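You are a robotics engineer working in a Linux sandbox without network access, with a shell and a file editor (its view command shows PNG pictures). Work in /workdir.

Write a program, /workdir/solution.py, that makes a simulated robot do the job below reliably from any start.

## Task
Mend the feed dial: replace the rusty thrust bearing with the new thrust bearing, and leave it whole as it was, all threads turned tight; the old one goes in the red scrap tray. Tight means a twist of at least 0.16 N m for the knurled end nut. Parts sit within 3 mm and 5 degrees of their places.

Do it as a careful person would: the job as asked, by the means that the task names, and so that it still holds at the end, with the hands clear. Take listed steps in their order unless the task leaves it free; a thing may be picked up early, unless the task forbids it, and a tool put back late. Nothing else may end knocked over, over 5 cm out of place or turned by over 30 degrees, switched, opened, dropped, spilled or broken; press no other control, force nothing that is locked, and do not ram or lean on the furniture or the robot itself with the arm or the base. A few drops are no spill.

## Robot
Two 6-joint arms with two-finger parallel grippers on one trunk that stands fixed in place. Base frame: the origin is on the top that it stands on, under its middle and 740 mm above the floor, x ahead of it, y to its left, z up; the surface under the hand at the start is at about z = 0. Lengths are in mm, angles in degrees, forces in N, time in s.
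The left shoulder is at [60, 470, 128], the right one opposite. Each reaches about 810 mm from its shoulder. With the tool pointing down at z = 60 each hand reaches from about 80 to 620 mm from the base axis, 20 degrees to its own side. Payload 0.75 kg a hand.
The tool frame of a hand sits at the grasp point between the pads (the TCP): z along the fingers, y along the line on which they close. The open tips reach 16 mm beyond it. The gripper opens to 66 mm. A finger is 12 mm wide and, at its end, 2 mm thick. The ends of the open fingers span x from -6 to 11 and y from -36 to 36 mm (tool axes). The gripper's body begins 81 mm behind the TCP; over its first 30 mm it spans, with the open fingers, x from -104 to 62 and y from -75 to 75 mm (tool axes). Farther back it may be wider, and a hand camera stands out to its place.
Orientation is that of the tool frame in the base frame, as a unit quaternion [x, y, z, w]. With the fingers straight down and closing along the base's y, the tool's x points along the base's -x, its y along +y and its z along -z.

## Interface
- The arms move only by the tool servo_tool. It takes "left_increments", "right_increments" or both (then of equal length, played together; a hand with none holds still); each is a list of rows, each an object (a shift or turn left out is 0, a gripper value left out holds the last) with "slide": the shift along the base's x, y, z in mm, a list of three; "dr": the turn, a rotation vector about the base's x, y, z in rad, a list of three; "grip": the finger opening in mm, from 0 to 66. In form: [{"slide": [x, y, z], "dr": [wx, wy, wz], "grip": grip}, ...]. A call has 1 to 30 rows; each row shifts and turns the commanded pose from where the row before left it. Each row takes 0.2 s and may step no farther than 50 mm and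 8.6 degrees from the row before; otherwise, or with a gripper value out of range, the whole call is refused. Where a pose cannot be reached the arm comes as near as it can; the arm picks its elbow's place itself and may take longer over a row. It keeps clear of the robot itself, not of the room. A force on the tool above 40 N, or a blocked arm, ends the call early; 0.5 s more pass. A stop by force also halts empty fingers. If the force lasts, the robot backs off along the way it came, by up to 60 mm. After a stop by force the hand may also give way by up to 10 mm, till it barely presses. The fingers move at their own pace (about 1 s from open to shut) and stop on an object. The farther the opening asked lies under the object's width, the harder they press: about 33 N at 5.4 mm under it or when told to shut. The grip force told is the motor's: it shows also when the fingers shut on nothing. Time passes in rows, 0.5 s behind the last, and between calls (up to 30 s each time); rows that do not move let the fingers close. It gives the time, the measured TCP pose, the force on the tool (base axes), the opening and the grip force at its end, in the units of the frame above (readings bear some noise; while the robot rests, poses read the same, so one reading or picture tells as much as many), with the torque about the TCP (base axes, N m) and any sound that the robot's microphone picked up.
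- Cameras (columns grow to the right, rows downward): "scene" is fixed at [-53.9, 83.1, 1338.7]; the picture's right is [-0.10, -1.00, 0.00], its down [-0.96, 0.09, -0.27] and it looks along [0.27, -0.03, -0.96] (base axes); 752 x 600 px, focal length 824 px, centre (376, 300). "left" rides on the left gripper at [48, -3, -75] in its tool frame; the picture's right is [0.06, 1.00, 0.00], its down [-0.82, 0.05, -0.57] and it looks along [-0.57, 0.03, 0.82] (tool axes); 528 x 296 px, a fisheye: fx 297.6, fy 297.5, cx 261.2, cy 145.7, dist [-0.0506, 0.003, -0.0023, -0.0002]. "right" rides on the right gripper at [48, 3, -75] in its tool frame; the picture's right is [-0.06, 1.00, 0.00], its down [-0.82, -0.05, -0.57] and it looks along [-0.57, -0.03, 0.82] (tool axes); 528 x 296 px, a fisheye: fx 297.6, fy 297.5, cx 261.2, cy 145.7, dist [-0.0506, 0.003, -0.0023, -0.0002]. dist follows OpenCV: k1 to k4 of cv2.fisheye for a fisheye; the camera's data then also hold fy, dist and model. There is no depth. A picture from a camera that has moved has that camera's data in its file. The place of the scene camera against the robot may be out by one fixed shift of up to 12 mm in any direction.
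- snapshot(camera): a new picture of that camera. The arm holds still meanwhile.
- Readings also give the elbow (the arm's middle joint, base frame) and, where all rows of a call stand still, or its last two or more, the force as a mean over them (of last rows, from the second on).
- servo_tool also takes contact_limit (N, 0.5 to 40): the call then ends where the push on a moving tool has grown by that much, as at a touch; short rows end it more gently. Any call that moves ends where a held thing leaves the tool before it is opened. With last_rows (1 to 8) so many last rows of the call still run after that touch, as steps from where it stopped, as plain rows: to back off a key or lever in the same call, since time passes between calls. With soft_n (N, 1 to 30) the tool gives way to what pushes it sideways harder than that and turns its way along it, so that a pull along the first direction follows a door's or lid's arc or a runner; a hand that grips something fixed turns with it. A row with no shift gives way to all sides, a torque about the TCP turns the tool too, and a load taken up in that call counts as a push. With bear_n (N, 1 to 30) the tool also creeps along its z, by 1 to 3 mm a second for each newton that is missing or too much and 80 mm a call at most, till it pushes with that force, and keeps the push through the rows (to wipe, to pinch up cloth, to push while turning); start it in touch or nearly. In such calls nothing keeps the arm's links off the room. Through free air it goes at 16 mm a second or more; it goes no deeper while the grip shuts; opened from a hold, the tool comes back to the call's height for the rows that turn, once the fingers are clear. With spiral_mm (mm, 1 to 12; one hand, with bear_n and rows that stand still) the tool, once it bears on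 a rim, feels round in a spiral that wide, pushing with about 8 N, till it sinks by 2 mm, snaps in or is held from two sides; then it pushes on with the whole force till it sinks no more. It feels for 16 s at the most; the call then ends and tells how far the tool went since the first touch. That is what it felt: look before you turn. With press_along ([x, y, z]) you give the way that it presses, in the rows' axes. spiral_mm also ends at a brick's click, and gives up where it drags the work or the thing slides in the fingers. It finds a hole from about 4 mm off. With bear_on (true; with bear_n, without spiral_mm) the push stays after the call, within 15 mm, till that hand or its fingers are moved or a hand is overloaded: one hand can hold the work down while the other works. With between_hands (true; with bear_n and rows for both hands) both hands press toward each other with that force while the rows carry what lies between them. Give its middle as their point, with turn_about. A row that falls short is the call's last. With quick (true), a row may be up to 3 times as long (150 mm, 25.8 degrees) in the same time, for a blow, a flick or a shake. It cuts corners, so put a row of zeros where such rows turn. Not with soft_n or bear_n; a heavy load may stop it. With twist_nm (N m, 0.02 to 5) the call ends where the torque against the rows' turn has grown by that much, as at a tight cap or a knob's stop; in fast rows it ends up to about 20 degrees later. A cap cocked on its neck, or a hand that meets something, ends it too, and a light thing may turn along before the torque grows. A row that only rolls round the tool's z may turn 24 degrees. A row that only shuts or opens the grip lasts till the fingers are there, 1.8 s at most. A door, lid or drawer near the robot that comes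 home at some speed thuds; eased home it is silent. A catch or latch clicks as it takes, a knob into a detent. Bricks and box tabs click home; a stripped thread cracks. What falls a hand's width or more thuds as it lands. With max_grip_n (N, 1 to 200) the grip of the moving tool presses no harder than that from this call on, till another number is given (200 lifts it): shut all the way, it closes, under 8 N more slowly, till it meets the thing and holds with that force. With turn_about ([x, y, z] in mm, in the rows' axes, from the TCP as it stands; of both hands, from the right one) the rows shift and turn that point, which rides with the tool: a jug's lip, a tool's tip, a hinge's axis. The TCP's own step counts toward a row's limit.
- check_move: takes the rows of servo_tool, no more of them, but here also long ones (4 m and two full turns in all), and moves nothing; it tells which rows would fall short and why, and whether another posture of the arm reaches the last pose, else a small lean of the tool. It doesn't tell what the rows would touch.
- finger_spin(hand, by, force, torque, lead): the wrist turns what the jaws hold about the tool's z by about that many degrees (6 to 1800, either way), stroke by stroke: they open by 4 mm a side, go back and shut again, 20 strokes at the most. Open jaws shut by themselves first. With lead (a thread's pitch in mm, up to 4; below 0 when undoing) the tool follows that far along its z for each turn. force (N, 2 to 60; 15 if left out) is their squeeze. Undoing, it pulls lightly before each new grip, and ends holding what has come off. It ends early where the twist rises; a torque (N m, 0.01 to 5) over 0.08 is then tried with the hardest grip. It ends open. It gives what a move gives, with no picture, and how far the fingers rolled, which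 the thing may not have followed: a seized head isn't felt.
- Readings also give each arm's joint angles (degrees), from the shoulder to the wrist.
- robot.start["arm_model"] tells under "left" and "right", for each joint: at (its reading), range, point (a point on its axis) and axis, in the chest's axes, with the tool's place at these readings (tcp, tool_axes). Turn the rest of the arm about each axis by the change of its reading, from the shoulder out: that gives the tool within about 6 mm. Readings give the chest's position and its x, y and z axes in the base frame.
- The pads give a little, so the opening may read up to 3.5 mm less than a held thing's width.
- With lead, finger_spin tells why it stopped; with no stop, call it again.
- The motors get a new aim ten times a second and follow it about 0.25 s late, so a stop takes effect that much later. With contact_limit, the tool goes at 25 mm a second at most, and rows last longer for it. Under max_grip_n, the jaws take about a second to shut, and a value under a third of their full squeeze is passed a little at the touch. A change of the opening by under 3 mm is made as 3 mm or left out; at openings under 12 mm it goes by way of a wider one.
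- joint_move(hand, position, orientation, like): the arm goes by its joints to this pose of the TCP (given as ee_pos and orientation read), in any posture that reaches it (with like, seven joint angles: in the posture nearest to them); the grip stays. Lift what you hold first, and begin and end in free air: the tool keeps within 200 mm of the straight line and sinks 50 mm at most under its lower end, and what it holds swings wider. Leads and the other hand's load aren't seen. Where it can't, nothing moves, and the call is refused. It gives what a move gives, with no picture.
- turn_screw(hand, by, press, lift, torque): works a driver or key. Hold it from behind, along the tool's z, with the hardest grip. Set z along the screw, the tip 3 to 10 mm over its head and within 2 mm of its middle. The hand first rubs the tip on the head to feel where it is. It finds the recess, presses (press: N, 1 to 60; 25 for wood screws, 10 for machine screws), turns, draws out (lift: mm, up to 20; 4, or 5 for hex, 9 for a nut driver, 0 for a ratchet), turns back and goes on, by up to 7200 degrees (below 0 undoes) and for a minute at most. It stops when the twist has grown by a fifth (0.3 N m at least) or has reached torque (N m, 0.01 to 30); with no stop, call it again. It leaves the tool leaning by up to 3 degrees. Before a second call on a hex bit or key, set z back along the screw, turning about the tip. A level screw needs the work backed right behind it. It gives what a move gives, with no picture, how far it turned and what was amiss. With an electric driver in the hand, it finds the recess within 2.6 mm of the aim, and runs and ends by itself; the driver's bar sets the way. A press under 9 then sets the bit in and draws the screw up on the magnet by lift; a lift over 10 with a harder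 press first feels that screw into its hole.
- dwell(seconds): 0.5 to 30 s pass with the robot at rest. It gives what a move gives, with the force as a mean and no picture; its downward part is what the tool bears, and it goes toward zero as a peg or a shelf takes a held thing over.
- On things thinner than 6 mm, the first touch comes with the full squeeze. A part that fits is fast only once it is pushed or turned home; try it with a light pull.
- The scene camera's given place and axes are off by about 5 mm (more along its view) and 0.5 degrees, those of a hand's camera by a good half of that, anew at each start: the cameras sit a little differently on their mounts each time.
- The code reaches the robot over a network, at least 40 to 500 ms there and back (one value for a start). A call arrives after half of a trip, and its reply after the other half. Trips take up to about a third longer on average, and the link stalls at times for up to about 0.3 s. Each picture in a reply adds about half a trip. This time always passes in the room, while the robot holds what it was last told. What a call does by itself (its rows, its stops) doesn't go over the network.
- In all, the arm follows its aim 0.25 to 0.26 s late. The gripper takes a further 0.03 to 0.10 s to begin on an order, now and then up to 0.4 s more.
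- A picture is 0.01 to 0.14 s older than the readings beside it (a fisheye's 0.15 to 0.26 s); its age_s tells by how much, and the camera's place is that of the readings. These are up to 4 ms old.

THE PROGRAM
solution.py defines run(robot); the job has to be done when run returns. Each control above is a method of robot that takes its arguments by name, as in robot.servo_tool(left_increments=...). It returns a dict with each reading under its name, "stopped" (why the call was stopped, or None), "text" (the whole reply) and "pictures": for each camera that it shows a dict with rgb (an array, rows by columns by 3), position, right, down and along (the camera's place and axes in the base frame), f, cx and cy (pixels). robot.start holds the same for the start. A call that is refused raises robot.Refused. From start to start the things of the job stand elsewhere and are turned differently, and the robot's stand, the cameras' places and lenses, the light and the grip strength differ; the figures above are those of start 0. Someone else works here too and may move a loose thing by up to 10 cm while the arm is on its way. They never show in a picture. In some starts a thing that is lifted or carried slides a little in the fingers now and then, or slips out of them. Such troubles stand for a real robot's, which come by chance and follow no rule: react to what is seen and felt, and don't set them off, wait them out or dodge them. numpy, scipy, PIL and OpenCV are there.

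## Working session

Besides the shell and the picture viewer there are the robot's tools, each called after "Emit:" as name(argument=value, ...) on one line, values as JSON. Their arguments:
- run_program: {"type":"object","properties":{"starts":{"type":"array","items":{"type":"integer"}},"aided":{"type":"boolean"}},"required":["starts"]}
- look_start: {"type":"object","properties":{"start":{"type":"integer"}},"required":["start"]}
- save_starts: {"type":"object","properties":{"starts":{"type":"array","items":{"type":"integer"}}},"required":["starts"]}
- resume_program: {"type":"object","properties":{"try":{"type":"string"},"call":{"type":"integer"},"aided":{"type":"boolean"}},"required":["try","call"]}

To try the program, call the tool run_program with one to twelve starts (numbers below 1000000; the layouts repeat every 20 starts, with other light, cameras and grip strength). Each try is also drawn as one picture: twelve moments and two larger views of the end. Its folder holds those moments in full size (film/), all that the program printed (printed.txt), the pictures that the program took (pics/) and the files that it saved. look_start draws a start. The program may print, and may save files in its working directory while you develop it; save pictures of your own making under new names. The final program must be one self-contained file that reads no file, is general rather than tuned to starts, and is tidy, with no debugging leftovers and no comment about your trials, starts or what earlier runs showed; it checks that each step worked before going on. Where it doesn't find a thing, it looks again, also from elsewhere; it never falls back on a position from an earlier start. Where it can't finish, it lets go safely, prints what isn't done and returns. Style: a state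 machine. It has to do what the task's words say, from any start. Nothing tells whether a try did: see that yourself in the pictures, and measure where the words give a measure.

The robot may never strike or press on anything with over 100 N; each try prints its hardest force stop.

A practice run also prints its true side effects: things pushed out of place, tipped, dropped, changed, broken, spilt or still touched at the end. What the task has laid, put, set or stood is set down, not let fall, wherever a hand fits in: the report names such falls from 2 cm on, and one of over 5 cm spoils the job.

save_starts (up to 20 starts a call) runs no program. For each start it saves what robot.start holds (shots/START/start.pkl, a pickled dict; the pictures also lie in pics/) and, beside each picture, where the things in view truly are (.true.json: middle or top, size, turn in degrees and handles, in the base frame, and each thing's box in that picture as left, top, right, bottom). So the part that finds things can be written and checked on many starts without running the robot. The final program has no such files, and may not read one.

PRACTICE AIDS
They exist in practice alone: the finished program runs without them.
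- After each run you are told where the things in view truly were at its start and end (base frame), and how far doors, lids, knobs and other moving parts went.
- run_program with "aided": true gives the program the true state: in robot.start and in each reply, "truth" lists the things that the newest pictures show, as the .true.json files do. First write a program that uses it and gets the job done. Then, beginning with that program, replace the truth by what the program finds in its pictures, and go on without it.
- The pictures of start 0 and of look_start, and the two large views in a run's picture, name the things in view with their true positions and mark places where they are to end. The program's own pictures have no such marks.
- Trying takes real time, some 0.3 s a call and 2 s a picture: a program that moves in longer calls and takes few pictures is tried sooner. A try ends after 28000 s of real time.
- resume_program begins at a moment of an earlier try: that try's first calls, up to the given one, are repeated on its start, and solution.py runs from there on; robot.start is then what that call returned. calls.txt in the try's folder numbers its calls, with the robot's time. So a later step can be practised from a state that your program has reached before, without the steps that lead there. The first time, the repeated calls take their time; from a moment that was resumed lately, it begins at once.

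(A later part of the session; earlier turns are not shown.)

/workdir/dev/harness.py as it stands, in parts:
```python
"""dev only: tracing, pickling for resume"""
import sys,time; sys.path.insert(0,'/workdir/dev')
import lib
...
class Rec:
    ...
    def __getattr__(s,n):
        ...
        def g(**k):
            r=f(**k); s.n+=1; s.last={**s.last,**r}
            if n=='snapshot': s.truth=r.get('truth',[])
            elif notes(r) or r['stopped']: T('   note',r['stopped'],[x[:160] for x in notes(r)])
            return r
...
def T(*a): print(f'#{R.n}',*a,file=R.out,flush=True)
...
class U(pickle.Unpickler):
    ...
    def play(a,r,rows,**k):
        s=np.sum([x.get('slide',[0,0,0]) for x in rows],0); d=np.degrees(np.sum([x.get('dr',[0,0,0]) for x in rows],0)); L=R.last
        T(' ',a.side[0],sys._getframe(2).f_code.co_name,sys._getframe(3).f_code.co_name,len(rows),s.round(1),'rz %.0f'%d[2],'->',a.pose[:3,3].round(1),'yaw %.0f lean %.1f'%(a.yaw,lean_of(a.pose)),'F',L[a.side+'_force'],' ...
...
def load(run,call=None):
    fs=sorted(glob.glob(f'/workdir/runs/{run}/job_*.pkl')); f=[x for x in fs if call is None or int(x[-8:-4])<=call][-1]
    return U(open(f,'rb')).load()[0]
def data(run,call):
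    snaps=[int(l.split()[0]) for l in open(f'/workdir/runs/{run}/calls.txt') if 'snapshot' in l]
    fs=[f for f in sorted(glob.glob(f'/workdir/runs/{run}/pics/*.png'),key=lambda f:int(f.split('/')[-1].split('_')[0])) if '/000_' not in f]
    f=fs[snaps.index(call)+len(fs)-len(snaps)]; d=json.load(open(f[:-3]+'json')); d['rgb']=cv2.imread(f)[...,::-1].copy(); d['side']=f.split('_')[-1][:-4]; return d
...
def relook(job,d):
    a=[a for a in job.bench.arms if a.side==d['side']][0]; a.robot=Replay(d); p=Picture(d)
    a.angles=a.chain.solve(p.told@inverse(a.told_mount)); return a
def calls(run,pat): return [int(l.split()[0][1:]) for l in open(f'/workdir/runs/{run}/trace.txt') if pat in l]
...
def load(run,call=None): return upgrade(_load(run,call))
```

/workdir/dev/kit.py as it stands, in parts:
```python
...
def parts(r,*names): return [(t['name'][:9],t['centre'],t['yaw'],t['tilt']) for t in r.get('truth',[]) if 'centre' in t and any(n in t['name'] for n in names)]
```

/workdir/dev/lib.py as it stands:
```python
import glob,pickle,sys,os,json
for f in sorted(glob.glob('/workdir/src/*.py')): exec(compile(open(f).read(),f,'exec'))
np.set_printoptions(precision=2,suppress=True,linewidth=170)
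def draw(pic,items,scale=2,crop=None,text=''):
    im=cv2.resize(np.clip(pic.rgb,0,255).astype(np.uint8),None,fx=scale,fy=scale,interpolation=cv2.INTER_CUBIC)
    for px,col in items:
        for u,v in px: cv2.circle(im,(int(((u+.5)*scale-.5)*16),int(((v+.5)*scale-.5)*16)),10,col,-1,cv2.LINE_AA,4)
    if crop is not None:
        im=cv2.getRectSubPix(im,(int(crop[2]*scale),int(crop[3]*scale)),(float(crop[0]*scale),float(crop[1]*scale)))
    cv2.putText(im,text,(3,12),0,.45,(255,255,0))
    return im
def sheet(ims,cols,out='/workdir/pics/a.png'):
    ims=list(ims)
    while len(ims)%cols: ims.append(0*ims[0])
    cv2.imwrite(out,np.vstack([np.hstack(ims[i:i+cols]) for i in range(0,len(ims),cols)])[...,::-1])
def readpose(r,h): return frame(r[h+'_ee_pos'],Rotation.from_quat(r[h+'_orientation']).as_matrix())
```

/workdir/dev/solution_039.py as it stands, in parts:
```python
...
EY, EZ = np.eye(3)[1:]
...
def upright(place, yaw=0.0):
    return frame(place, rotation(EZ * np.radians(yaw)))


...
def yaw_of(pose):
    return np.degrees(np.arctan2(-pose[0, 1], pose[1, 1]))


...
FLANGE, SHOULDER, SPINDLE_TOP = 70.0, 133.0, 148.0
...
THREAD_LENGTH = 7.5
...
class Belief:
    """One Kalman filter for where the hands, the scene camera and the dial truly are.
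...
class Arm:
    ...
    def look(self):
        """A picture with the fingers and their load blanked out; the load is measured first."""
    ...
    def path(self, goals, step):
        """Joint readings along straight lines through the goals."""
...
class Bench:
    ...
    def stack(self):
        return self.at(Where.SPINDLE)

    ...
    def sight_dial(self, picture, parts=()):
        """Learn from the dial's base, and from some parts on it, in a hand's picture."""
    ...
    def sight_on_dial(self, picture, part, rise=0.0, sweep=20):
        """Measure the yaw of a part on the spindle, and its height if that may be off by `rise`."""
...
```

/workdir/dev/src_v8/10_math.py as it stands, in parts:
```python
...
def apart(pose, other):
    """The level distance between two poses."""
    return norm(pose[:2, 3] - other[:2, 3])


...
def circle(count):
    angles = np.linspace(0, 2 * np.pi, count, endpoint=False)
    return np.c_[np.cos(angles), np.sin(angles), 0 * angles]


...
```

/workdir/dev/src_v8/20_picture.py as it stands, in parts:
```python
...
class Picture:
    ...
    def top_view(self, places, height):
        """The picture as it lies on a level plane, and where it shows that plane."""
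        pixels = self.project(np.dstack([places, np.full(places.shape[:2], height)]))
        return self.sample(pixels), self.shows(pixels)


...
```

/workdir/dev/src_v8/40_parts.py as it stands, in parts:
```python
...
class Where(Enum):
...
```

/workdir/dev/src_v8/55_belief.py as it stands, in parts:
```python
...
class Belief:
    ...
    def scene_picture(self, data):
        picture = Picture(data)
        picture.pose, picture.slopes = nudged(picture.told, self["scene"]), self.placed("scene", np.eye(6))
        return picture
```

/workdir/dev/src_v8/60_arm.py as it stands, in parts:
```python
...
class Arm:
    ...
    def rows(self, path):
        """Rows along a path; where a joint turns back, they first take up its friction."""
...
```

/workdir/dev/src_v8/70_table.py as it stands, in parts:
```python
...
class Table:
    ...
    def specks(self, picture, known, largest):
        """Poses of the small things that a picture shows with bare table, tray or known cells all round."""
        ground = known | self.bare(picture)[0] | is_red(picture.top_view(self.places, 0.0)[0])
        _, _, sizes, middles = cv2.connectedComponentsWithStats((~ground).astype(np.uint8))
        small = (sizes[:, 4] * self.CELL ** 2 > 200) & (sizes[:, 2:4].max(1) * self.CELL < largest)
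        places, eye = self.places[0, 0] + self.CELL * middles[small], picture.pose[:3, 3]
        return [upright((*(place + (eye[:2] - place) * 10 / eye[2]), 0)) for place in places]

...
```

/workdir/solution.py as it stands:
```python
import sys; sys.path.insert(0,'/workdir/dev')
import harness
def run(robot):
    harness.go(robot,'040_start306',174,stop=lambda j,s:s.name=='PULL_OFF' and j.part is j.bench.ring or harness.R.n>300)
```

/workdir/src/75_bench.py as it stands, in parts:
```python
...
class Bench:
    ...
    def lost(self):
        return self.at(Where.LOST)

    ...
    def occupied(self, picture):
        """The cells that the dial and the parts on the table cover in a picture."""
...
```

```bash
cd /workdir && cp dev/solution_039.py solution.py; cat > dev/t63.py <<'E'
import sys; sys.path.insert(0,'/workdir/dev')
from harness import *
import lib,collections
best=[]; S=Belief.sight
def sight(*a,**k):
    s=S(*a,**k); best.append((round(s.share,2),s.count)); return s
Belief.sight=sight
res=collections.defaultdict(list)
for d in sorted(glob.glob('/workdir/runs/040*'))[int(sys.argv[1])::2]:
    run=d.split('/')[-1]; snaps=[int(l.split()[0]) for l in open(d+'/calls.txt') if 'snapshot' in l]
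    for c in calls(run,'==== PULL_OFF'):
        job=load(run,c); b=job.bench; s=min(x for x in snaps if x>c); a=relook(job,data(run,s)); a.width=job.part.opening; pic=a.look()
        if not b.sight_dial(pic,[p for p in b.stack[:-1] if p.round]): continue
        part=b.parts[max(2,b.parts.index(b.stack[-1])+1)]; top=part.seat[2,3]
        for level in (top, top + THREAD_LENGTH if part is b.nut else SHOULDER):
            part.on_dial=upright(level*EZ,yaw_of(part.seat)); best.clear()
            r=b.sight_on_dial(pic,part,2.0,sweep=180); res[part.name,level].append(('YES' if r else '')+'%.2f/%d'%max(best))
            if r: print(run,s,part.name,level,part.on_dial[2,3])
for k,v in res.items(): print(k[0],k[1],*v)
E
(python dev/t63.py 0 > /tmp/a0 2>&1 &  python dev/t63.py 1 > /tmp/a1 2>&1; wait); cat /tmp/a0 /tmp/a1
```

```text
end nut 135.0 0.52/72 0.54/77 0.43/80 0.44/100 0.54/72
end nut 142.5 0.66/142 0.65/125 0.66/135 0.53/141 0.58/146
crank 116.0 0.24/206 0.24/177 0.26/172 0.23/192
crank 133.0 0.24/264 0.23/270 0.22/258 0.23/266
lock ring 104.0 0.28/152 0.24/89 0.22/93 0.26/96
lock ring 133.0 0.21/177 0.23/171 0.17/174 0.19/179
drum 82.0 0.31/192 0.18/181 0.15/185 0.18/191
drum 133.0 0.12/283 0.14/258 0.12/246 0.14/285
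end nut 135.0 0.54/73 0.59/71 0.55/145 0.60/73 0.55/142 0.29/79
end nut 142.5 0.46/150 0.66/142 0.54/145 0.56/153 0.51/145 0.56/137
crank 116.0 0.28/188 0.27/195 0.23/172 0.27/180 0.26/186 0.19/151
crank 133.0 0.27/261 0.23/265 0.23/267 0.24/260 0.28/271 0.17/275
lock ring 104.0 0.20/133 0.16/146 0.24/90 0.21/87 0.27/90 0.20/87
lock ring 133.0 0.21/161 0.18/174 0.18/170 0.15/179 0.20/169 0.13/177
drum 82.0 0.19/176 0.28/192 0.14/187 0.13/192 0.15/181 0.23/189
drum 133.0 0.13/243 0.13/295 0.14/283 0.17/284 0.07/264 0.05/285
```

```bash
cd /workdir && cat > dev/drop.py <<'E'
"""dev only: let each part fall once on its way from the spindle"""
import harness
from harness import *
def go(robot,**k):
    rng=np.random.default_rng(); done=set(); play=Arm.play
    def p(a,rows,**s):
        way=np.cumsum([r.get('slide',[0,0,0])[:2] for r in rows],0)
        if a.load and a.load not in done and norm(way[-1])>60 and apart(a.pose,a.belief.dial)<40:
            done.add(a.load)
            if a.load.name!='end nut' or rng.random()<.6:
                i=int(np.argmax(norm(way,axis=1)>rng.uniform(10,60)))+1; rows=[dict(r) for r in rows[:i+2]]; rows[min(i,len(rows)-1)]['grip']=min(66,a.width+12)
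                T('   DROP',a.load.name,'row',i)
        return play(a,rows,**s)
    Arm.play=p
    def stop(j,s):
        return j.bench.old.where is Where.TRAY and s.name=='PICK_UP' or any(n>4 and st.name not in('CHOOSE',) and (n>7 or st.name=='RECOVER') for (st,_),n in j.visits.items())
    harness.go(robot,stop=stop,**k)
E
cat > solution.py <<'E'
import sys; sys.path.insert(0,'/workdir/dev')
import drop
def run(robot):
    drop.go(robot)
E
```

```text
(no output)
```

Emit:
run_program(starts=[302,304,305,307,310,311,315,319], aided=true)

```text
start 302: the program ran to its end; ended at 1396 s after 410 calls; force stops 0; side effects: none; picture: runs/042_start302/film.png
truly, at the start (base frame, mm): new thrust bearing middle [170.0, -88.0, 6.0], turned -46.0 degrees; graduated drum middle [370.0, -130.0, 93.0], turned -90.0 degrees; black lock ring middle [370.0, -130.0, 110.0], turned -90.0 degrees; ball crank middle [370.0, -136.0, 143.0], turned -90.0 degrees; knurled end nut middle [370.0, -130.0, 144.0], turned -90.0 degrees; rusty thrust bearing middle [370.0, -130.0, 76.0], turned -90.0 degrees; red scrap tray top [388.0, 58.0, 4.0], turned 96.0 degrees; yellow center drill middle [311.0, 459.0, 30.0], turned -90.0 degrees; green countersink middle [309.0, 403.0, 30.0], turned -90.0 degrees; red bar stop middle [309.0, 347.0, 30.0], turned -90.0 degrees; bronze reducing sleeve middle [438.0, 459.0, 30.0], turned -90.0 degrees; bronze reducing sleeve middle [438.0, 403.0, 30.0], turned -90.0 degrees; tooling board middle [355.0, 375.0, 15.0], turned -90.0 degrees; blue twist drill middle [300.0, 291.0, 30.0], turned -90.0 degrees; bronze reducing sleeve middle [438.0, 347.0, 30.0], turned -90.0 degrees; bronze reducing sleeve middle [438.0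, 291.0, 30.0], turned -90.0 degrees
truly, at the end (base frame, mm): new thrust bearing middle [170.0, -88.0, 6.0], turned -46.0 degrees; graduated drum middle [370.0, -130.0, 93.0], turned -90.0 degrees; black lock ring middle [370.0, -130.0, 110.0], turned -90.0 degrees; ball crank middle [386.0, -468.0, 14.0], turned 43.0 degrees; knurled end nut middle [273.0, -224.0, 9.0], turned 74.0 degrees; red scrap tray top [388.0, 58.0, 4.0], turned 96.0 degrees; red scrap tray middle [388.0, 58.0, 13.0], turned -84.0 degrees; green countersink middle [309.0, 403.0, 30.0], turned -90.0 degrees; yellow center drill middle [311.0, 459.0, 30.0], turned -90.0 degrees; feed dial leaflet middle [627.0, -159.0, 133.0], turned -89.0 degrees; red bar stop middle [309.0, 347.0, 30.0], turned -90.0 degrees; blue twist drill middle [300.0, 291.0, 30.0], turned -90.0 degrees; tooling board middle [355.0, 375.0, 15.0], turned -90.0 degrees; bronze reducing sleeve middle [438.0, 403.0, 30.0], turned -90.0 degrees; bronze reducing sleeve middle [438.0, 459.0, 30.0], turned -90.0 degrees; bronze reducing sleeve middle [438.0, 347.0, 30.0], turned -90.0 degrees
PARK: the crank has slipped out of the fingers
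IDENTIFY: the crank is not seen from close by
IDENTIFY: the crank is not seen from close by
IDENTIFY: the crank is not seen from close by
IDENTIFY: the crank is not seen from close by
calls 410 clock 1395.4 cpu 755

start 304: the program ran to its end; ended at 982 s after 489 calls; force stops 0; side effects: dial bearing old was dropped, not set down; dial drum was dropped, not set down; dial ring was dropped, not set down; dial crank was dropped, not set down; picture: runs/042_start304/film.png
truly, at the start (base frame, mm): new thrust bearing middle [109.0, 45.0, 6.0], turned 63.0 degrees; graduated drum middle [320.0, -80.0, 93.0], turned -90.0 degrees; black lock ring middle [320.0, -80.0, 110.0], turned -90.0 degrees; ball crank middle [320.0, -86.0, 143.0], turned -90.0 degrees; knurled end nut middle [320.0, -80.0, 144.0], turned -90.0 degrees; red scrap tray top [341.0, 100.0, 4.0], turned 80.0 degrees; red scrap tray middle [341.0, 100.0, 13.0], turned -100.0 degrees; blue twist drill middle [250.0, 341.0, 30.0], turned -90.0 degrees; feed dial leaflet middle [598.0, -126.0, 133.0], turned -89.0 degrees; bronze reducing sleeve middle [388.0, 341.0, 30.0], turned -90.0 degrees; red bar stop middle [259.0, 397.0, 30.0], turned -90.0 degrees; bronze reducing sleeve middle [388.0, 397.0, 30.0], turned -90.0 degrees
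truly, at the end (base frame, mm): new thrust bearing middle [109.0, 45.0, 6.0], turned 63.0 degrees; graduated drum middle [69.0, -38.0, 11.0], turned -91.0 degrees; black lock ring middle [347.0, -231.0, 6.0], turned 146.0 degrees; ball crank middle [262.0, -180.0, 27.0], turned -43.0 degrees; knurled end nut middle [236.0, -204.0, 9.0], turned 112.0 degrees; rusty thrust bearing middle [106.0, -55.0, 17.0], turned -111.0 degrees; red scrap tray top [341.0, 100.0, 4.0], turned 80.0 degrees; green countersink middle [259.0, 453.0, 30.0], turned -90.0 degrees; red bar stop middle [259.0, 397.0, 30.0], turned -90.0 degrees; red scrap tray middle [341.0, 100.0, 13.0], turned -100.0 degrees; yellow center drill middle [260.0, 509.0, 30.0], turned -90.0 degrees; blue twist drill middle [250.0, 341.0, 30.0], turned -90.0 degrees; tooling board middle [305.0, 425.0, 15.0], turned -90.0 degrees; bronze reducing sleeve middle [388.0, 453.0, 30.0], turned -90.0 degrees; bronze reducing sleeve middle [388.0, 397.0, 30.0], turned -90.0 degrees; bronze reducing sleeve middle [388.0, 341.0, 30.0], turned -90.0 degrees
PARK: the crank has slipped out of the fingers
PARK: the lock ring has slipped out of the fingers
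PARK: the drum has slipped out of the fingers
PARK: the rusty bearing has slipped out of the fingers
IDENTIFY: the rusty bearing is not seen from close by
IDENTIFY: the rusty bearing is not seen from close by
IDENTIFY: the rusty bearing is not seen from close by
IDENTIFY: the rusty bearing is not seen from close by
calls 489 clock 981.7 cpu 283

start 305: the program ran to its end; ended at 1223 s after 564 calls; force stops 0; side effects: dial bearing old on the floor; dial bearing old was dropped, not set down; dial nut was dropped, not set down; dial drum was dropped, not set down; dial crank was dropped, not set down; dial ring was dropped, not set down; picture: runs/042_start305/film.png
truly, at the start (base frame, mm): new thrust bearing middle [238.0, -106.0, 6.0], turned -114.0 degrees; graduated drum middle [320.0, -180.0, 93.0], turned -90.0 degrees; black lock ring middle [320.0, -180.0, 110.0], turned -90.0 degrees; ball crank middle [320.0, -186.0, 143.0], turned -90.0 degrees; knurled end nut middle [320.0, -180.0, 144.0], turned -90.0 degrees; red scrap tray top [324.0, 84.0, 4.0], turned 78.0 degrees; yellow center drill middle [261.0, 409.0, 30.0], turned -90.0 degrees; bronze reducing sleeve middle [388.0, 409.0, 30.0], turned -90.0 degrees; green countersink middle [259.0, 353.0, 30.0], turned -90.0 degrees; bronze reducing sleeve middle [388.0, 353.0, 30.0], turned -90.0 degrees; red bar stop middle [259.0, 297.0, 30.0], turned -90.0 degrees; tooling board middle [305.0, 325.0, 15.0], turned -90.0 degrees; bronze reducing sleeve middle [388.0, 297.0, 30.0], turned -90.0 degrees; blue twist drill middle [250.0, 241.0, 30.0], turned -90.0 degrees; bronze reducing sleeve middle [388.0, 241.0, 30.0], turned -90.0 degrees; feed dial leaflet middle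 [617.0, -222.0, 133.0], turned -90.0 degrees
truly, at the end (base frame, mm): 
PARK: the end nut has slipped out of the fingers
PARK: the crank has slipped out of the fingers
PARK: the lock ring has slipped out of the fingers
PARK: the drum has slipped out of the fingers
PARK: the rusty bearing has slipped out of the fingers
IDENTIFY: the rusty bearing is not seen from close by
IDENTIFY: the rusty bearing is not seen from close by
IDENTIFY: the rusty bearing is not seen from close by
IDENTIFY: the rusty bearing is not seen from close by
calls 564 clock 1223.3 cpu 339

start 307: the program ran to its end; ended at 1480 s after 439 calls; force stops 0; side effects: none; picture: runs/042_start307/film.png
truly, at the start (base frame, mm): new thrust bearing middle [175.0, -136.0, 6.0], turned 64.0 degrees; graduated drum middle [320.0, -80.0, 93.0], turned -90.0 degrees; black lock ring middle [320.0, -80.0, 110.0], turned -90.0 degrees; ball crank middle [320.0, -86.0, 143.0], turned -90.0 degrees; knurled end nut middle [320.0, -80.0, 144.0], turned -90.0 degrees; rusty thrust bearing middle [320.0, -80.0, 76.0], turned -90.0 degrees; red scrap tray top [297.0, 157.0, 4.0], turned 99.0 degrees; green countersink middle [259.0, 453.0, 30.0], turned -90.0 degrees; yellow center drill middle [260.0, 509.0, 30.0], turned -90.0 degrees; bronze reducing sleeve middle [388.0, 453.0, 30.0], turned -90.0 degrees; red bar stop middle [259.0, 397.0, 30.0], turned -90.0 degrees; bronze reducing sleeve middle [388.0, 509.0, 30.0], turned -90.0 degrees; bronze reducing sleeve middle [388.0, 397.0, 30.0], turned -90.0 degrees; tooling board middle [305.0, 425.0, 15.0], turned -90.0 degrees; blue twist drill middle [250.0, 341.0, 30.0], turned -90.0 degrees; bronze reducing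 sleeve middle [388.0, 341.0, 30.0], turned -90.0 degrees
truly, at the end (base frame, mm): new thrust bearing middle [175.0, -136.0, 6.0], turned 64.0 degrees; graduated drum middle [320.0, -80.0, 93.0], turned -90.0 degrees; black lock ring middle [320.0, -80.0, 110.0], turned -90.0 degrees; ball crank middle [191.0, -390.0, 14.0], turned 59.0 degrees; knurled end nut middle [57.0, -82.0, 9.0], turned 31.0 degrees; red scrap tray top [297.0, 157.0, 4.0], turned 99.0 degrees; feed dial leaflet middle [600.0, -26.0, 133.0], turned -88.0 degrees; green countersink middle [259.0, 453.0, 30.0], turned -90.0 degrees; red bar stop middle [259.0, 397.0, 30.0], turned -90.0 degrees; yellow center drill middle [260.0, 509.0, 30.0], turned -90.0 degrees; blue twist drill middle [250.0, 341.0, 30.0], turned -90.0 degrees; tooling board middle [305.0, 425.0, 15.0], turned -90.0 degrees; bronze reducing sleeve middle [388.0, 453.0, 30.0], turned -90.0 degrees; bronze reducing sleeve middle [388.0, 397.0, 30.0], turned -90.0 degrees; bronze reducing sleeve middle [388.0, 509.0, 30.0], turned -90.0 degrees; bronze reducing sleeve middle [388.0, 341.0, 30.0], turned -90.0 degrees
PARK: the end nut has slipped out of the fingers
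PARK: the crank has slipped out of the fingers
IDENTIFY: the crank is not seen from close by
IDENTIFY: the crank is not seen from close by
IDENTIFY: the crank is not seen from close by
IDENTIFY: the crank is not seen from close by
calls 439 clock 1479.7 cpu 825

start 310: the program ran to its end; ended at 1303 s after 621 calls; force stops 1, the hardest at 40 N; side effects: dial crank was dropped, not set down; dial ring was dropped, not set down; dial drum was dropped, not set down; dial bearing old was dropped, not set down; dial nut was dropped, not set down; picture: runs/042_start310/film.png
truly, at the start (base frame, mm): new thrust bearing middle [202.0, 66.0, 6.0], turned 152.0 degrees; graduated drum middle [320.0, -30.0, 93.0], turned -90.0 degrees; black lock ring middle [320.0, -30.0, 110.0], turned -90.0 degrees; ball crank middle [320.0, -36.0, 143.0], turned -90.0 degrees; knurled end nut middle [320.0, -30.0, 144.0], turned -90.0 degrees; rusty thrust bearing middle [320.0, -30.0, 76.0], turned -90.0 degrees; red scrap tray top [391.0, 215.0, 4.0], turned 98.0 degrees; feed dial leaflet middle [509.0, -136.0, 133.0], turned -81.0 degrees; red scrap tray middle [391.0, 215.0, 13.0], turned -82.0 degrees; blue twist drill middle [250.0, 391.0, 30.0], turned -90.0 degrees; bronze reducing sleeve middle [388.0, 391.0, 30.0], turned -90.0 degrees; red bar stop middle [259.0, 447.0, 30.0], turned -90.0 degrees; bronze reducing sleeve middle [388.0, 447.0, 30.0], turned -90.0 degrees
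truly, at the end (base frame, mm): 
PARK: the end nut has slipped out of the fingers
IDENTIFY: the end nut is not seen from close by
PARK: the crank has slipped out of the fingers
PARK: the lock ring has slipped out of the fingers
PARK: the drum has slipped out of the fingers
PARK: the rusty bearing has slipped out of the fingers
PARK: the left arm was stopped on its way
calls 621 clock 1302.2 cpu 355

start 311: the program ran to its end; ended at 1068 s after 531 calls; force stops 0; side effects: dial bearing old was dropped, not set down; dial ring was dropped, not set down; dial crank was dropped, not set down; dial drum was dropped, not set down; picture: runs/042_start311/film.png
truly, at the start (base frame, mm): new thrust bearing middle [238.0, -48.0, 6.0], turned -35.0 degrees; graduated drum middle [370.0, -80.0, 93.0], turned -90.0 degrees; black lock ring middle [370.0, -80.0, 110.0], turned -90.0 degrees; ball crank middle [370.0, -86.0, 143.0], turned -90.0 degrees; knurled end nut middle [370.0, -80.0, 144.0], turned -90.0 degrees; red scrap tray top [387.0, 164.0, 4.0], turned 69.0 degrees; red scrap tray middle [387.0, 164.0, 13.0], turned -111.0 degrees; feed dial leaflet middle [603.0, -181.0, 133.0], turned -84.0 degrees; blue twist drill middle [300.0, 341.0, 30.0], turned -90.0 degrees; bronze reducing sleeve middle [438.0, 341.0, 30.0], turned -90.0 degrees; red bar stop middle [309.0, 397.0, 30.0], turned -90.0 degrees
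truly, at the end (base frame, mm): 
PARK: the crank has slipped out of the fingers
PARK: the lock ring has slipped out of the fingers
PARK: the drum has slipped out of the fingers
PARK: the rusty bearing has slipped out of the fingers
IDENTIFY: the rusty bearing is not seen from close by
IDENTIFY: the rusty bearing is not seen from close by
IDENTIFY: the rusty bearing is not seen from close by
PICK_UP: the rusty bearing is not seen where it was
calls 531 clock 1068.1 cpu 290

start 315: the program ran to its end; ended at 833 s after 382 calls; force stops 0; side effects: dial nut on the floor; picture: runs/042_start315/film.png
truly, at the start (base frame, mm): new thrust bearing middle [269.0, 108.0, 6.0], turned 29.0 degrees; graduated drum middle [320.0, 20.0, 93.0], turned -90.0 degrees; black lock ring middle [320.0, 20.0, 110.0], turned -90.0 degrees; ball crank middle [320.0, 14.0, 143.0], turned -90.0 degrees; knurled end nut middle [320.0, 20.0, 144.0], turned -90.0 degrees; rusty thrust bearing middle [320.0, 20.0, 76.0], turned -90.0 degrees; red scrap tray top [395.0, 181.0, 4.0], turned 69.0 degrees; red scrap tray middle [395.0, 181.0, 13.0], turned -111.0 degrees; blue twist drill middle [250.0, 441.0, 30.0], turned -90.0 degrees; bronze reducing sleeve middle [388.0, 441.0, 30.0], turned -90.0 degrees; red bar stop middle [259.0, 497.0, 30.0], turned -90.0 degrees; bronze reducing sleeve middle [388.0, 497.0, 30.0], turned -90.0 degrees; feed dial leaflet middle [585.0, -29.0, 133.0], turned -89.0 degrees; tooling board middle [305.0, 525.0, 15.0], turned -90.0 degrees
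truly, at the end (base frame, mm): new thrust bearing middle [269.0, 108.0, 6.0], turned 29.0 degrees; graduated drum middle [320.0, 20.0, 93.0], turned -90.0 degrees; black lock ring middle [320.0, 20.0, 110.0], turned -90.0 degrees; ball crank middle [320.0, 14.0, 143.0], turned -90.0 degrees; rusty thrust bearing middle [320.0, 20.0, 76.0], turned -90.0 degrees; red scrap tray top [395.0, 181.0, 4.0], turned 69.0 degrees; red scrap tray middle [395.0, 181.0, 13.0], turned -111.0 degrees; feed dial leaflet middle [585.0, -29.0, 133.0], turned -89.0 degrees; blue twist drill middle [250.0, 441.0, 30.0], turned -90.0 degrees
PARK: the end nut has slipped out of the fingers
IDENTIFY: the end nut is not seen from close by
IDENTIFY: the end nut is not seen from close by
IDENTIFY: the end nut is not seen from close by
IDENTIFY: the end nut is not seen from close by
calls 382 clock 833.4 cpu 226

start 319: the program ran to its end; ended at 807 s after 396 calls; force stops 0; side effects: dial drum was dropped, not set down; dial nut was dropped, not set down; dial ring was dropped, not set down; dial bearing old was dropped, not set down; dial crank was dropped, not set down; picture: runs/042_start319/film.png
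truly, at the start (base frame, mm): new thrust bearing middle [293.0, 19.0, 6.0], turned 177.0 degrees; graduated drum middle [370.0, -80.0, 93.0], turned -90.0 degrees; black lock ring middle [370.0, -80.0, 110.0], turned -90.0 degrees; ball crank middle [370.0, -86.0, 143.0], turned -90.0 degrees; knurled end nut middle [370.0, -80.0, 144.0], turned -90.0 degrees; red scrap tray top [241.0, 165.0, 4.0], turned -45.0 degrees; red scrap tray middle [241.0, 165.0, 13.0], turned 135.0 degrees; blue twist drill middle [300.0, 341.0, 30.0], turned -90.0 degrees; feed dial leaflet middle [572.0, -136.0, 133.0], turned -99.0 degrees; bronze reducing sleeve middle [438.0, 341.0, 30.0], turned -90.0 degrees; red bar stop middle [309.0, 397.0, 30.0], turned -90.0 degrees; bronze reducing sleeve middle [438.0, 397.0, 30.0], turned -90.0 degrees
truly, at the end (base frame, mm): new thrust bearing middle [293.0, 19.0, 6.0], turned 177.0 degrees; graduated drum middle [352.0, -300.0, 11.0], turned -2.0 degrees; black lock ring middle [277.0, -113.0, 6.0], turned 150.0 degrees; ball crank middle [276.0, -153.0, 14.0], turned -22.0 degrees; knurled end nut middle [224.0, -234.0, 9.0], turned -118.0 degrees; rusty thrust bearing middle [239.0, 168.0, 10.0], turned -146.0 degrees; red scrap tray top [239.0, 167.0, 4.0], turned -45.0 degrees; red scrap tray middle [239.0, 167.0, 13.0], turned 135.0 degrees; blue twist drill middle [300.0, 341.0, 30.0], turned -90.0 degrees; red bar stop middle [309.0, 397.0, 30.0], turned -90.0 degrees; bronze reducing sleeve middle [438.0, 341.0, 30.0], turned -90.0 degrees; tooling board middle [355.0, 425.0, 15.0], turned -90.0 degrees; green countersink middle [309.0, 453.0, 30.0], turned -90.0 degrees; bronze reducing sleeve middle [438.0, 397.0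, 30.0], turned -90.0 degrees; bronze reducing sleeve middle [438.0, 453.0, 30.0], turned -90.0 degrees; yellow center drill middle [310.0, 509.0, 30.0], turned -90.0 degrees
PARK: the end nut has slipped out of the fingers
PARK: the crank has slipped out of the fingers
PARK: the lock ring has slipped out of the fingers
PARK: the drum has slipped out of the fingers
PARK: the rusty bearing has slipped out of the fingers
calls 396 clock 806.5 cpu 198
```

```bash
cd /workdir && cp dev/solution_039.py solution.py; for r in 042_start302 042_start307; do echo "## $r"; grep "leads crank\|close crank" runs/$r/trace.txt | sed 's/  */ /g' | cut -c1-135 | head -16; done; echo; grep "leads rusty\|close rusty" runs/042_start304/trace.txt | sed 's/  */ /g' | cut -c1-150 | head -10; tail -qn2 runs/042_start31[01]/trace.txt | cut -c1-150
```

```text
## 042_start302
#178 leads crank [(308, [412.0, 61.0]), (703, [702.0, 367.0])] ([386.0, -468.0, 14.0], 43.0, 90)
#181 leads crank [(249, [350.0, 5.0]), (316, [413.0, 69.0]), (334, [337.0, 90.0])] ([386.0, -468.0, 14.0], 43.0, 90)
#184 leads crank [(284, [403.0, -424.0]), (310, [409.0, 63.0]), (317, [394.0, 73.0])] ([386.0, -468.0, 14.0], 43.0, 90)
#187 leads crank [(286, [402.0, -426.0])] ([386.0, -468.0, 14.0], 43.0, 90)
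#190 leads crank [(309, [412.0, 61.0]), (333, [390.0, 88.0])] ([386.0, -468.0, 14.0], 43.0, 90)
#193 leads crank [] ([386.0, -468.0, 14.0], 43.0, 90)
#198 leads crank [(304, [429.0, 53.0]), (309, [443.0, 54.0])] ([386.0, -468.0, 14.0], 43.0, 90)
#201 leads crank [(287, [182.0, -43.0])] ([386.0, -468.0, 14.0], 43.0, 90)
#204 leads crank [(143, [279.0, -161.0]), (207, [371.0, -37.0]), (225, [370.0, -368.0])] ([386.0, -468.0, 14.0], 43.0, 90)
#209 close crank False TABLE pitch 0 [ 278.86 -160.72 0. ] -0 ([386.0, -468.0, 14.0], 43.0, 90)
#212 close crank False TABLE pitch 0 [ 278.86 -160.72 0. ] -0 ([386.0, -468.0, 14.0], 43.0, 90)
#215 close crank False TABLE pitch 0 [ 278.86 -160.72 0. ] -0 ([386.0, -468.0, 14.0], 43.0, 90)
#218 close crank False TABLE pitch 0 [ 278.86 -160.72 0. ] -0 ([386.0, -468.0, 14.0], 43.0, 90)
#240 leads crank [(308, [411.0, 61.0]), (718, [712.0, 378.0])] ([386.0, -468.0, 14.0], 43.0, 90)
#243 leads crank [(249, [350.0, 5.0]), (310, [462.0, -434.0]), (316, [413.0, 69.0])] ([386.0, -468.0, 14.0], 43.0, 90)
#246 leads crank [(284, [403.0, -425.0]), (308, [408.0, 61.0]), (316, [393.0, 72.0])] ([386.0, -468.0, 14.0], 43.0, 90)
## 042_start307
#193 leads crank [(376, [323.0, 148.0])] ([191.0, -390.0, 14.0], 59.0, 90)
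#196 leads crank [(275, [215.0, -387.0]), (390, [320.0, 163.0])] ([191.0, -390.0, 14.0], 59.0, 90)
#199 leads crank [(380, [322.0, 152.0])] ([191.0, -390.0, 14.0], 59.0, 90)
#202 leads crank [] ([191.0, -390.0, 14.0], 59.0, 90)
#205 leads crank [(375, [325.0, 147.0]), (396, [295.0, 170.0])] ([191.0, -390.0, 14.0], 59.0, 90)
#208 leads crank [(280, [213.0, -391.0])] ([191.0, -390.0, 14.0], 59.0, 90)
#213 leads crank [(178, [398.0, -103.0]), (208, [444.0, -223.0]), (290, [79.0, -68.0])] ([191.0, -390.0, 14.0], 59.0, 90)
#216 leads crank [(176, [190.0, -103.0])] ([191.0, -390.0, 14.0], 59.0, 90)
#219 leads crank [(125, [368.0, -177.0]), (177, [194.0, -97.0]), (227, [329.0, -3.0])] ([191.0, -390.0, 14.0], 59.0, 90)
#224 close crank False TABLE pitch 0 [ 367.72 -177.24 0. ] -0 ([191.0, -390.0, 14.0], 59.0, 90)
#227 close crank False TABLE pitch 0 [ 367.72 -177.24 0. ] -0 ([191.0, -390.0, 14.0], 59.0, 90)
#230 close crank False TABLE pitch 0 [ 367.72 -177.24 0. ] -0 ([191.0, -390.0, 14.0], 59.0, 90)
#233 close crank False TABLE pitch 0 [ 367.72 -177.24 0. ] -0 ([191.0, -390.0, 14.0], 59.0, 90)
#255 leads crank [(376, [324.0, 149.0])] ([191.0, -390.0, 14.0], 59.0, 90)
#258 leads crank [(275, [215.0, -387.0]), (390, [320.0, 163.0])] ([191.0, -390.0, 14.0], 59.0, 90)
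#261 leads crank [(383, [322.0, 155.0])] ([191.0, -390.0, 14.0], 59.0, 90)

#319 leads rusty bearing [(143, [280.0, 52.0]), (173, [100.0, -51.0]), (229, [359.0, 95.0])] ([106.0, -55.0, 17.0], -111.0, 90)
#322 close rusty bearing False TABLE pitch 0 [280.41 52.39 0. ] -0 None
#325 close rusty bearing True TABLE pitch 90 [301.16 56.66 17. ] -101 ([106.0, -55.0, 17.0], -111.0, 90)
#328 close rusty bearing True TRAY pitch 90 [294.74 83.05 21. ] 170 ([106.0, -55.0, 17.0], -111.0, 90)
#331 close rusty bearing False TRAY pitch 90 [294.74 83.05 21. ] 170 ([106.0, -55.0, 17.0], -111.0, 90)
#353 leads rusty bearing [(230, [358.0, 96.0]), (274, [394.0, 123.0])] ([106.0, -55.0, 17.0], -111.0, 90)
#356 leads rusty bearing [(175, [99.0, -52.0]), (181, [224.0, -147.0]), (233, [360.0, 99.0])] ([106.0, -55.0, 17.0], -111.0, 90)
#359 leads rusty bearing [(172, [100.0, -48.0]), (179, [225.0, -145.0]), (227, [357.0, 94.0])] ([106.0, -55.0, 17.0], -111.0, 90)
#362 leads rusty bearing [(180, [225.0, -146.0])] ([106.0, -55.0, 17.0], -111.0, 90)
#365 leads rusty bearing [(121, [360.0, 73.0]), (169, [90.0, -38.0]), (180, [224.0, -147.0])] ([106.0, -55.0, 17.0], -111.0, 90)
#621    on table rusty bearing True pitch 0 [394.13 223.81   4.  ] -59.7 None
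#621 ==== PICK_UP new bearing t 1302.2
#531   l move creep 1 [-0.4  0.1  2.9] rz -0 -> [211.6 -28.1 189.1] yaw -45 lean 0.3 F [-4.8, 16.4, -5.9] tw -0.02 w 60.0 
#531 ==== SEARCH rusty bearing t 1068.1
```

```bash
cd /workdir && cat > dev/t64.py <<'E'
import sys; sys.path.insert(0,'/workdir/dev')
from harness import *
ims=[]
for run,c in (('042_start302',204),('042_start307',213),('042_start307',219),('042_start304',319),('042_start304',356),('042_start304',365)):
    job=load(run,c-1); b=job.bench; d=data(run,c)
    if d['side']=='scene': pic=b.belief.scene_picture(d); cal='scene'
    else: a=relook(job,d); a.width=66; pic=a.look(); cal=a.calibrated
    t=b.table; im=pic.top_view(t.places,0.)[0]*pic.top_view(t.places,0.)[1][...,None]; occ=b.occupied(pic); im[occ]=im[occ]*.6+(0,0,100)
    im=cv2.resize(im.clip(0,255).astype(np.uint8)[40:170,40:170],None,fx=3,fy=3,interpolation=cv2.INTER_NEAREST)
    for p in t.specks(pic,occ,3*b.lost[0].span+15):
        u=((p[:2,3]-t.places[0,0])/4-40+.5)*3; cv2.circle(im,(int(u[0]),int(u[1])),9,(255,255,0),1)
    print(run,c,d['side'],cal); ims.append(im)
sheet(ims,3)
E
python dev/t64.py
```

```text
042_start302 204 left False
042_start307 213 left False
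042_start307 219 left False
042_start304 319 right True
042_start304 356 scene scene
042_start304 365 right True
```

```bash
cd /workdir && ls && ls src dev && wc -l src/* solution.py && cmp solution.py dev/solution_039.py && echo same; diff -r src dev/src_v8
```

```text
dev
pics
runs
shots
solution.py
src
start0
dev:
__pycache__
an1.py
ba.py
ba2.py
build.py
cal.pkl
cal1.py
cal2.py
dial0.py
drop.py
ed.py
exp.py
f1.py
f2.py
fallback.py
fing.py
fr1.py
fr2.py
fr3.py
g.pkl
g2.pkl
geo0.py
harness.py
kin.py
kit.py
lib.py
mont.py
names.py
nutput.py
plot.py
shares.py
solution_034.py
solution_038.py
solution_039.py
solution_040.py
src_v1
src_v2
src_v3
src_v4
src_v5
src_v6
src_v7
src_v8
stub.sh
sum.py
t1.py
t10.py
t11.py
t2.py
t3.py
t30.py
t31.py
t32.py
t33.py
t34.py
t35.py
t4.py
t40.py
t41.py
t42.py
t43.py
t44.py
t45.py
t46.py
t47.py
t48.py
t49.py
t5.py
t50.py
t51.py
t52.py
t53.py
t54.py
t55.py
t56.py
t6.py
t60.py
t61.py
t62.py
t63.py
t64.py
t7.py
t8.py
t9.py
topple.py
tr.sh
vote.py
xp.py
zoom.py

src:
00_head.py
10_math.py
20_picture.py
30_shapes.py
40_parts.py
50_chain.py
55_belief.py
60_arm.py
70_table.py
75_bench.py
80_job.py
    17 src/00_head.py
    96 src/10_math.py
   287 src/20_picture.py
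    74 src/30_shapes.py
   152 src/40_parts.py
    88 src/50_chain.py
    82 src/55_belief.py
   285 src/60_arm.py
    86 src/70_table.py
   337 src/75_bench.py
   490 src/80_job.py
  1993 solution.py
  3987 total
same
diff -r src/75_bench.py dev/src_v8/75_bench.py
201c201
<         """Look whether a lost part that belongs on top of the stack is there; if lost far off, not at once."""
---
>         """Look whether a part that was lost over the stack, and belongs on top of it, is there."""
203c203
<         if abs(part.seat[2, 3] - top) > 1 or apart(part.on_table, self.belief.dial) > 110 and not part.false_leads:
---
>         if abs(part.seat[2, 3] - top) > 1 or apart(part.on_table, self.belief.dial) > 30:
diff -r src/80_job.py dev/src_v8/80_job.py
35,36c35
<         self.worker = self.arm = self.part = None
<         self.scale = []  # the drum's, as it stood at first
---
>         self.worker = self.arm = self.part = self.scale = None
107c106
<         if self.part is bench.drum and not self.scale and self.visits[State.NOTE_SCALE, self.part] < 3:
---
>         if self.part is bench.drum and self.scale is None:
273,274d271
<         if not self.scale:
<             raise Setback("the drum's scale is not made out")
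```

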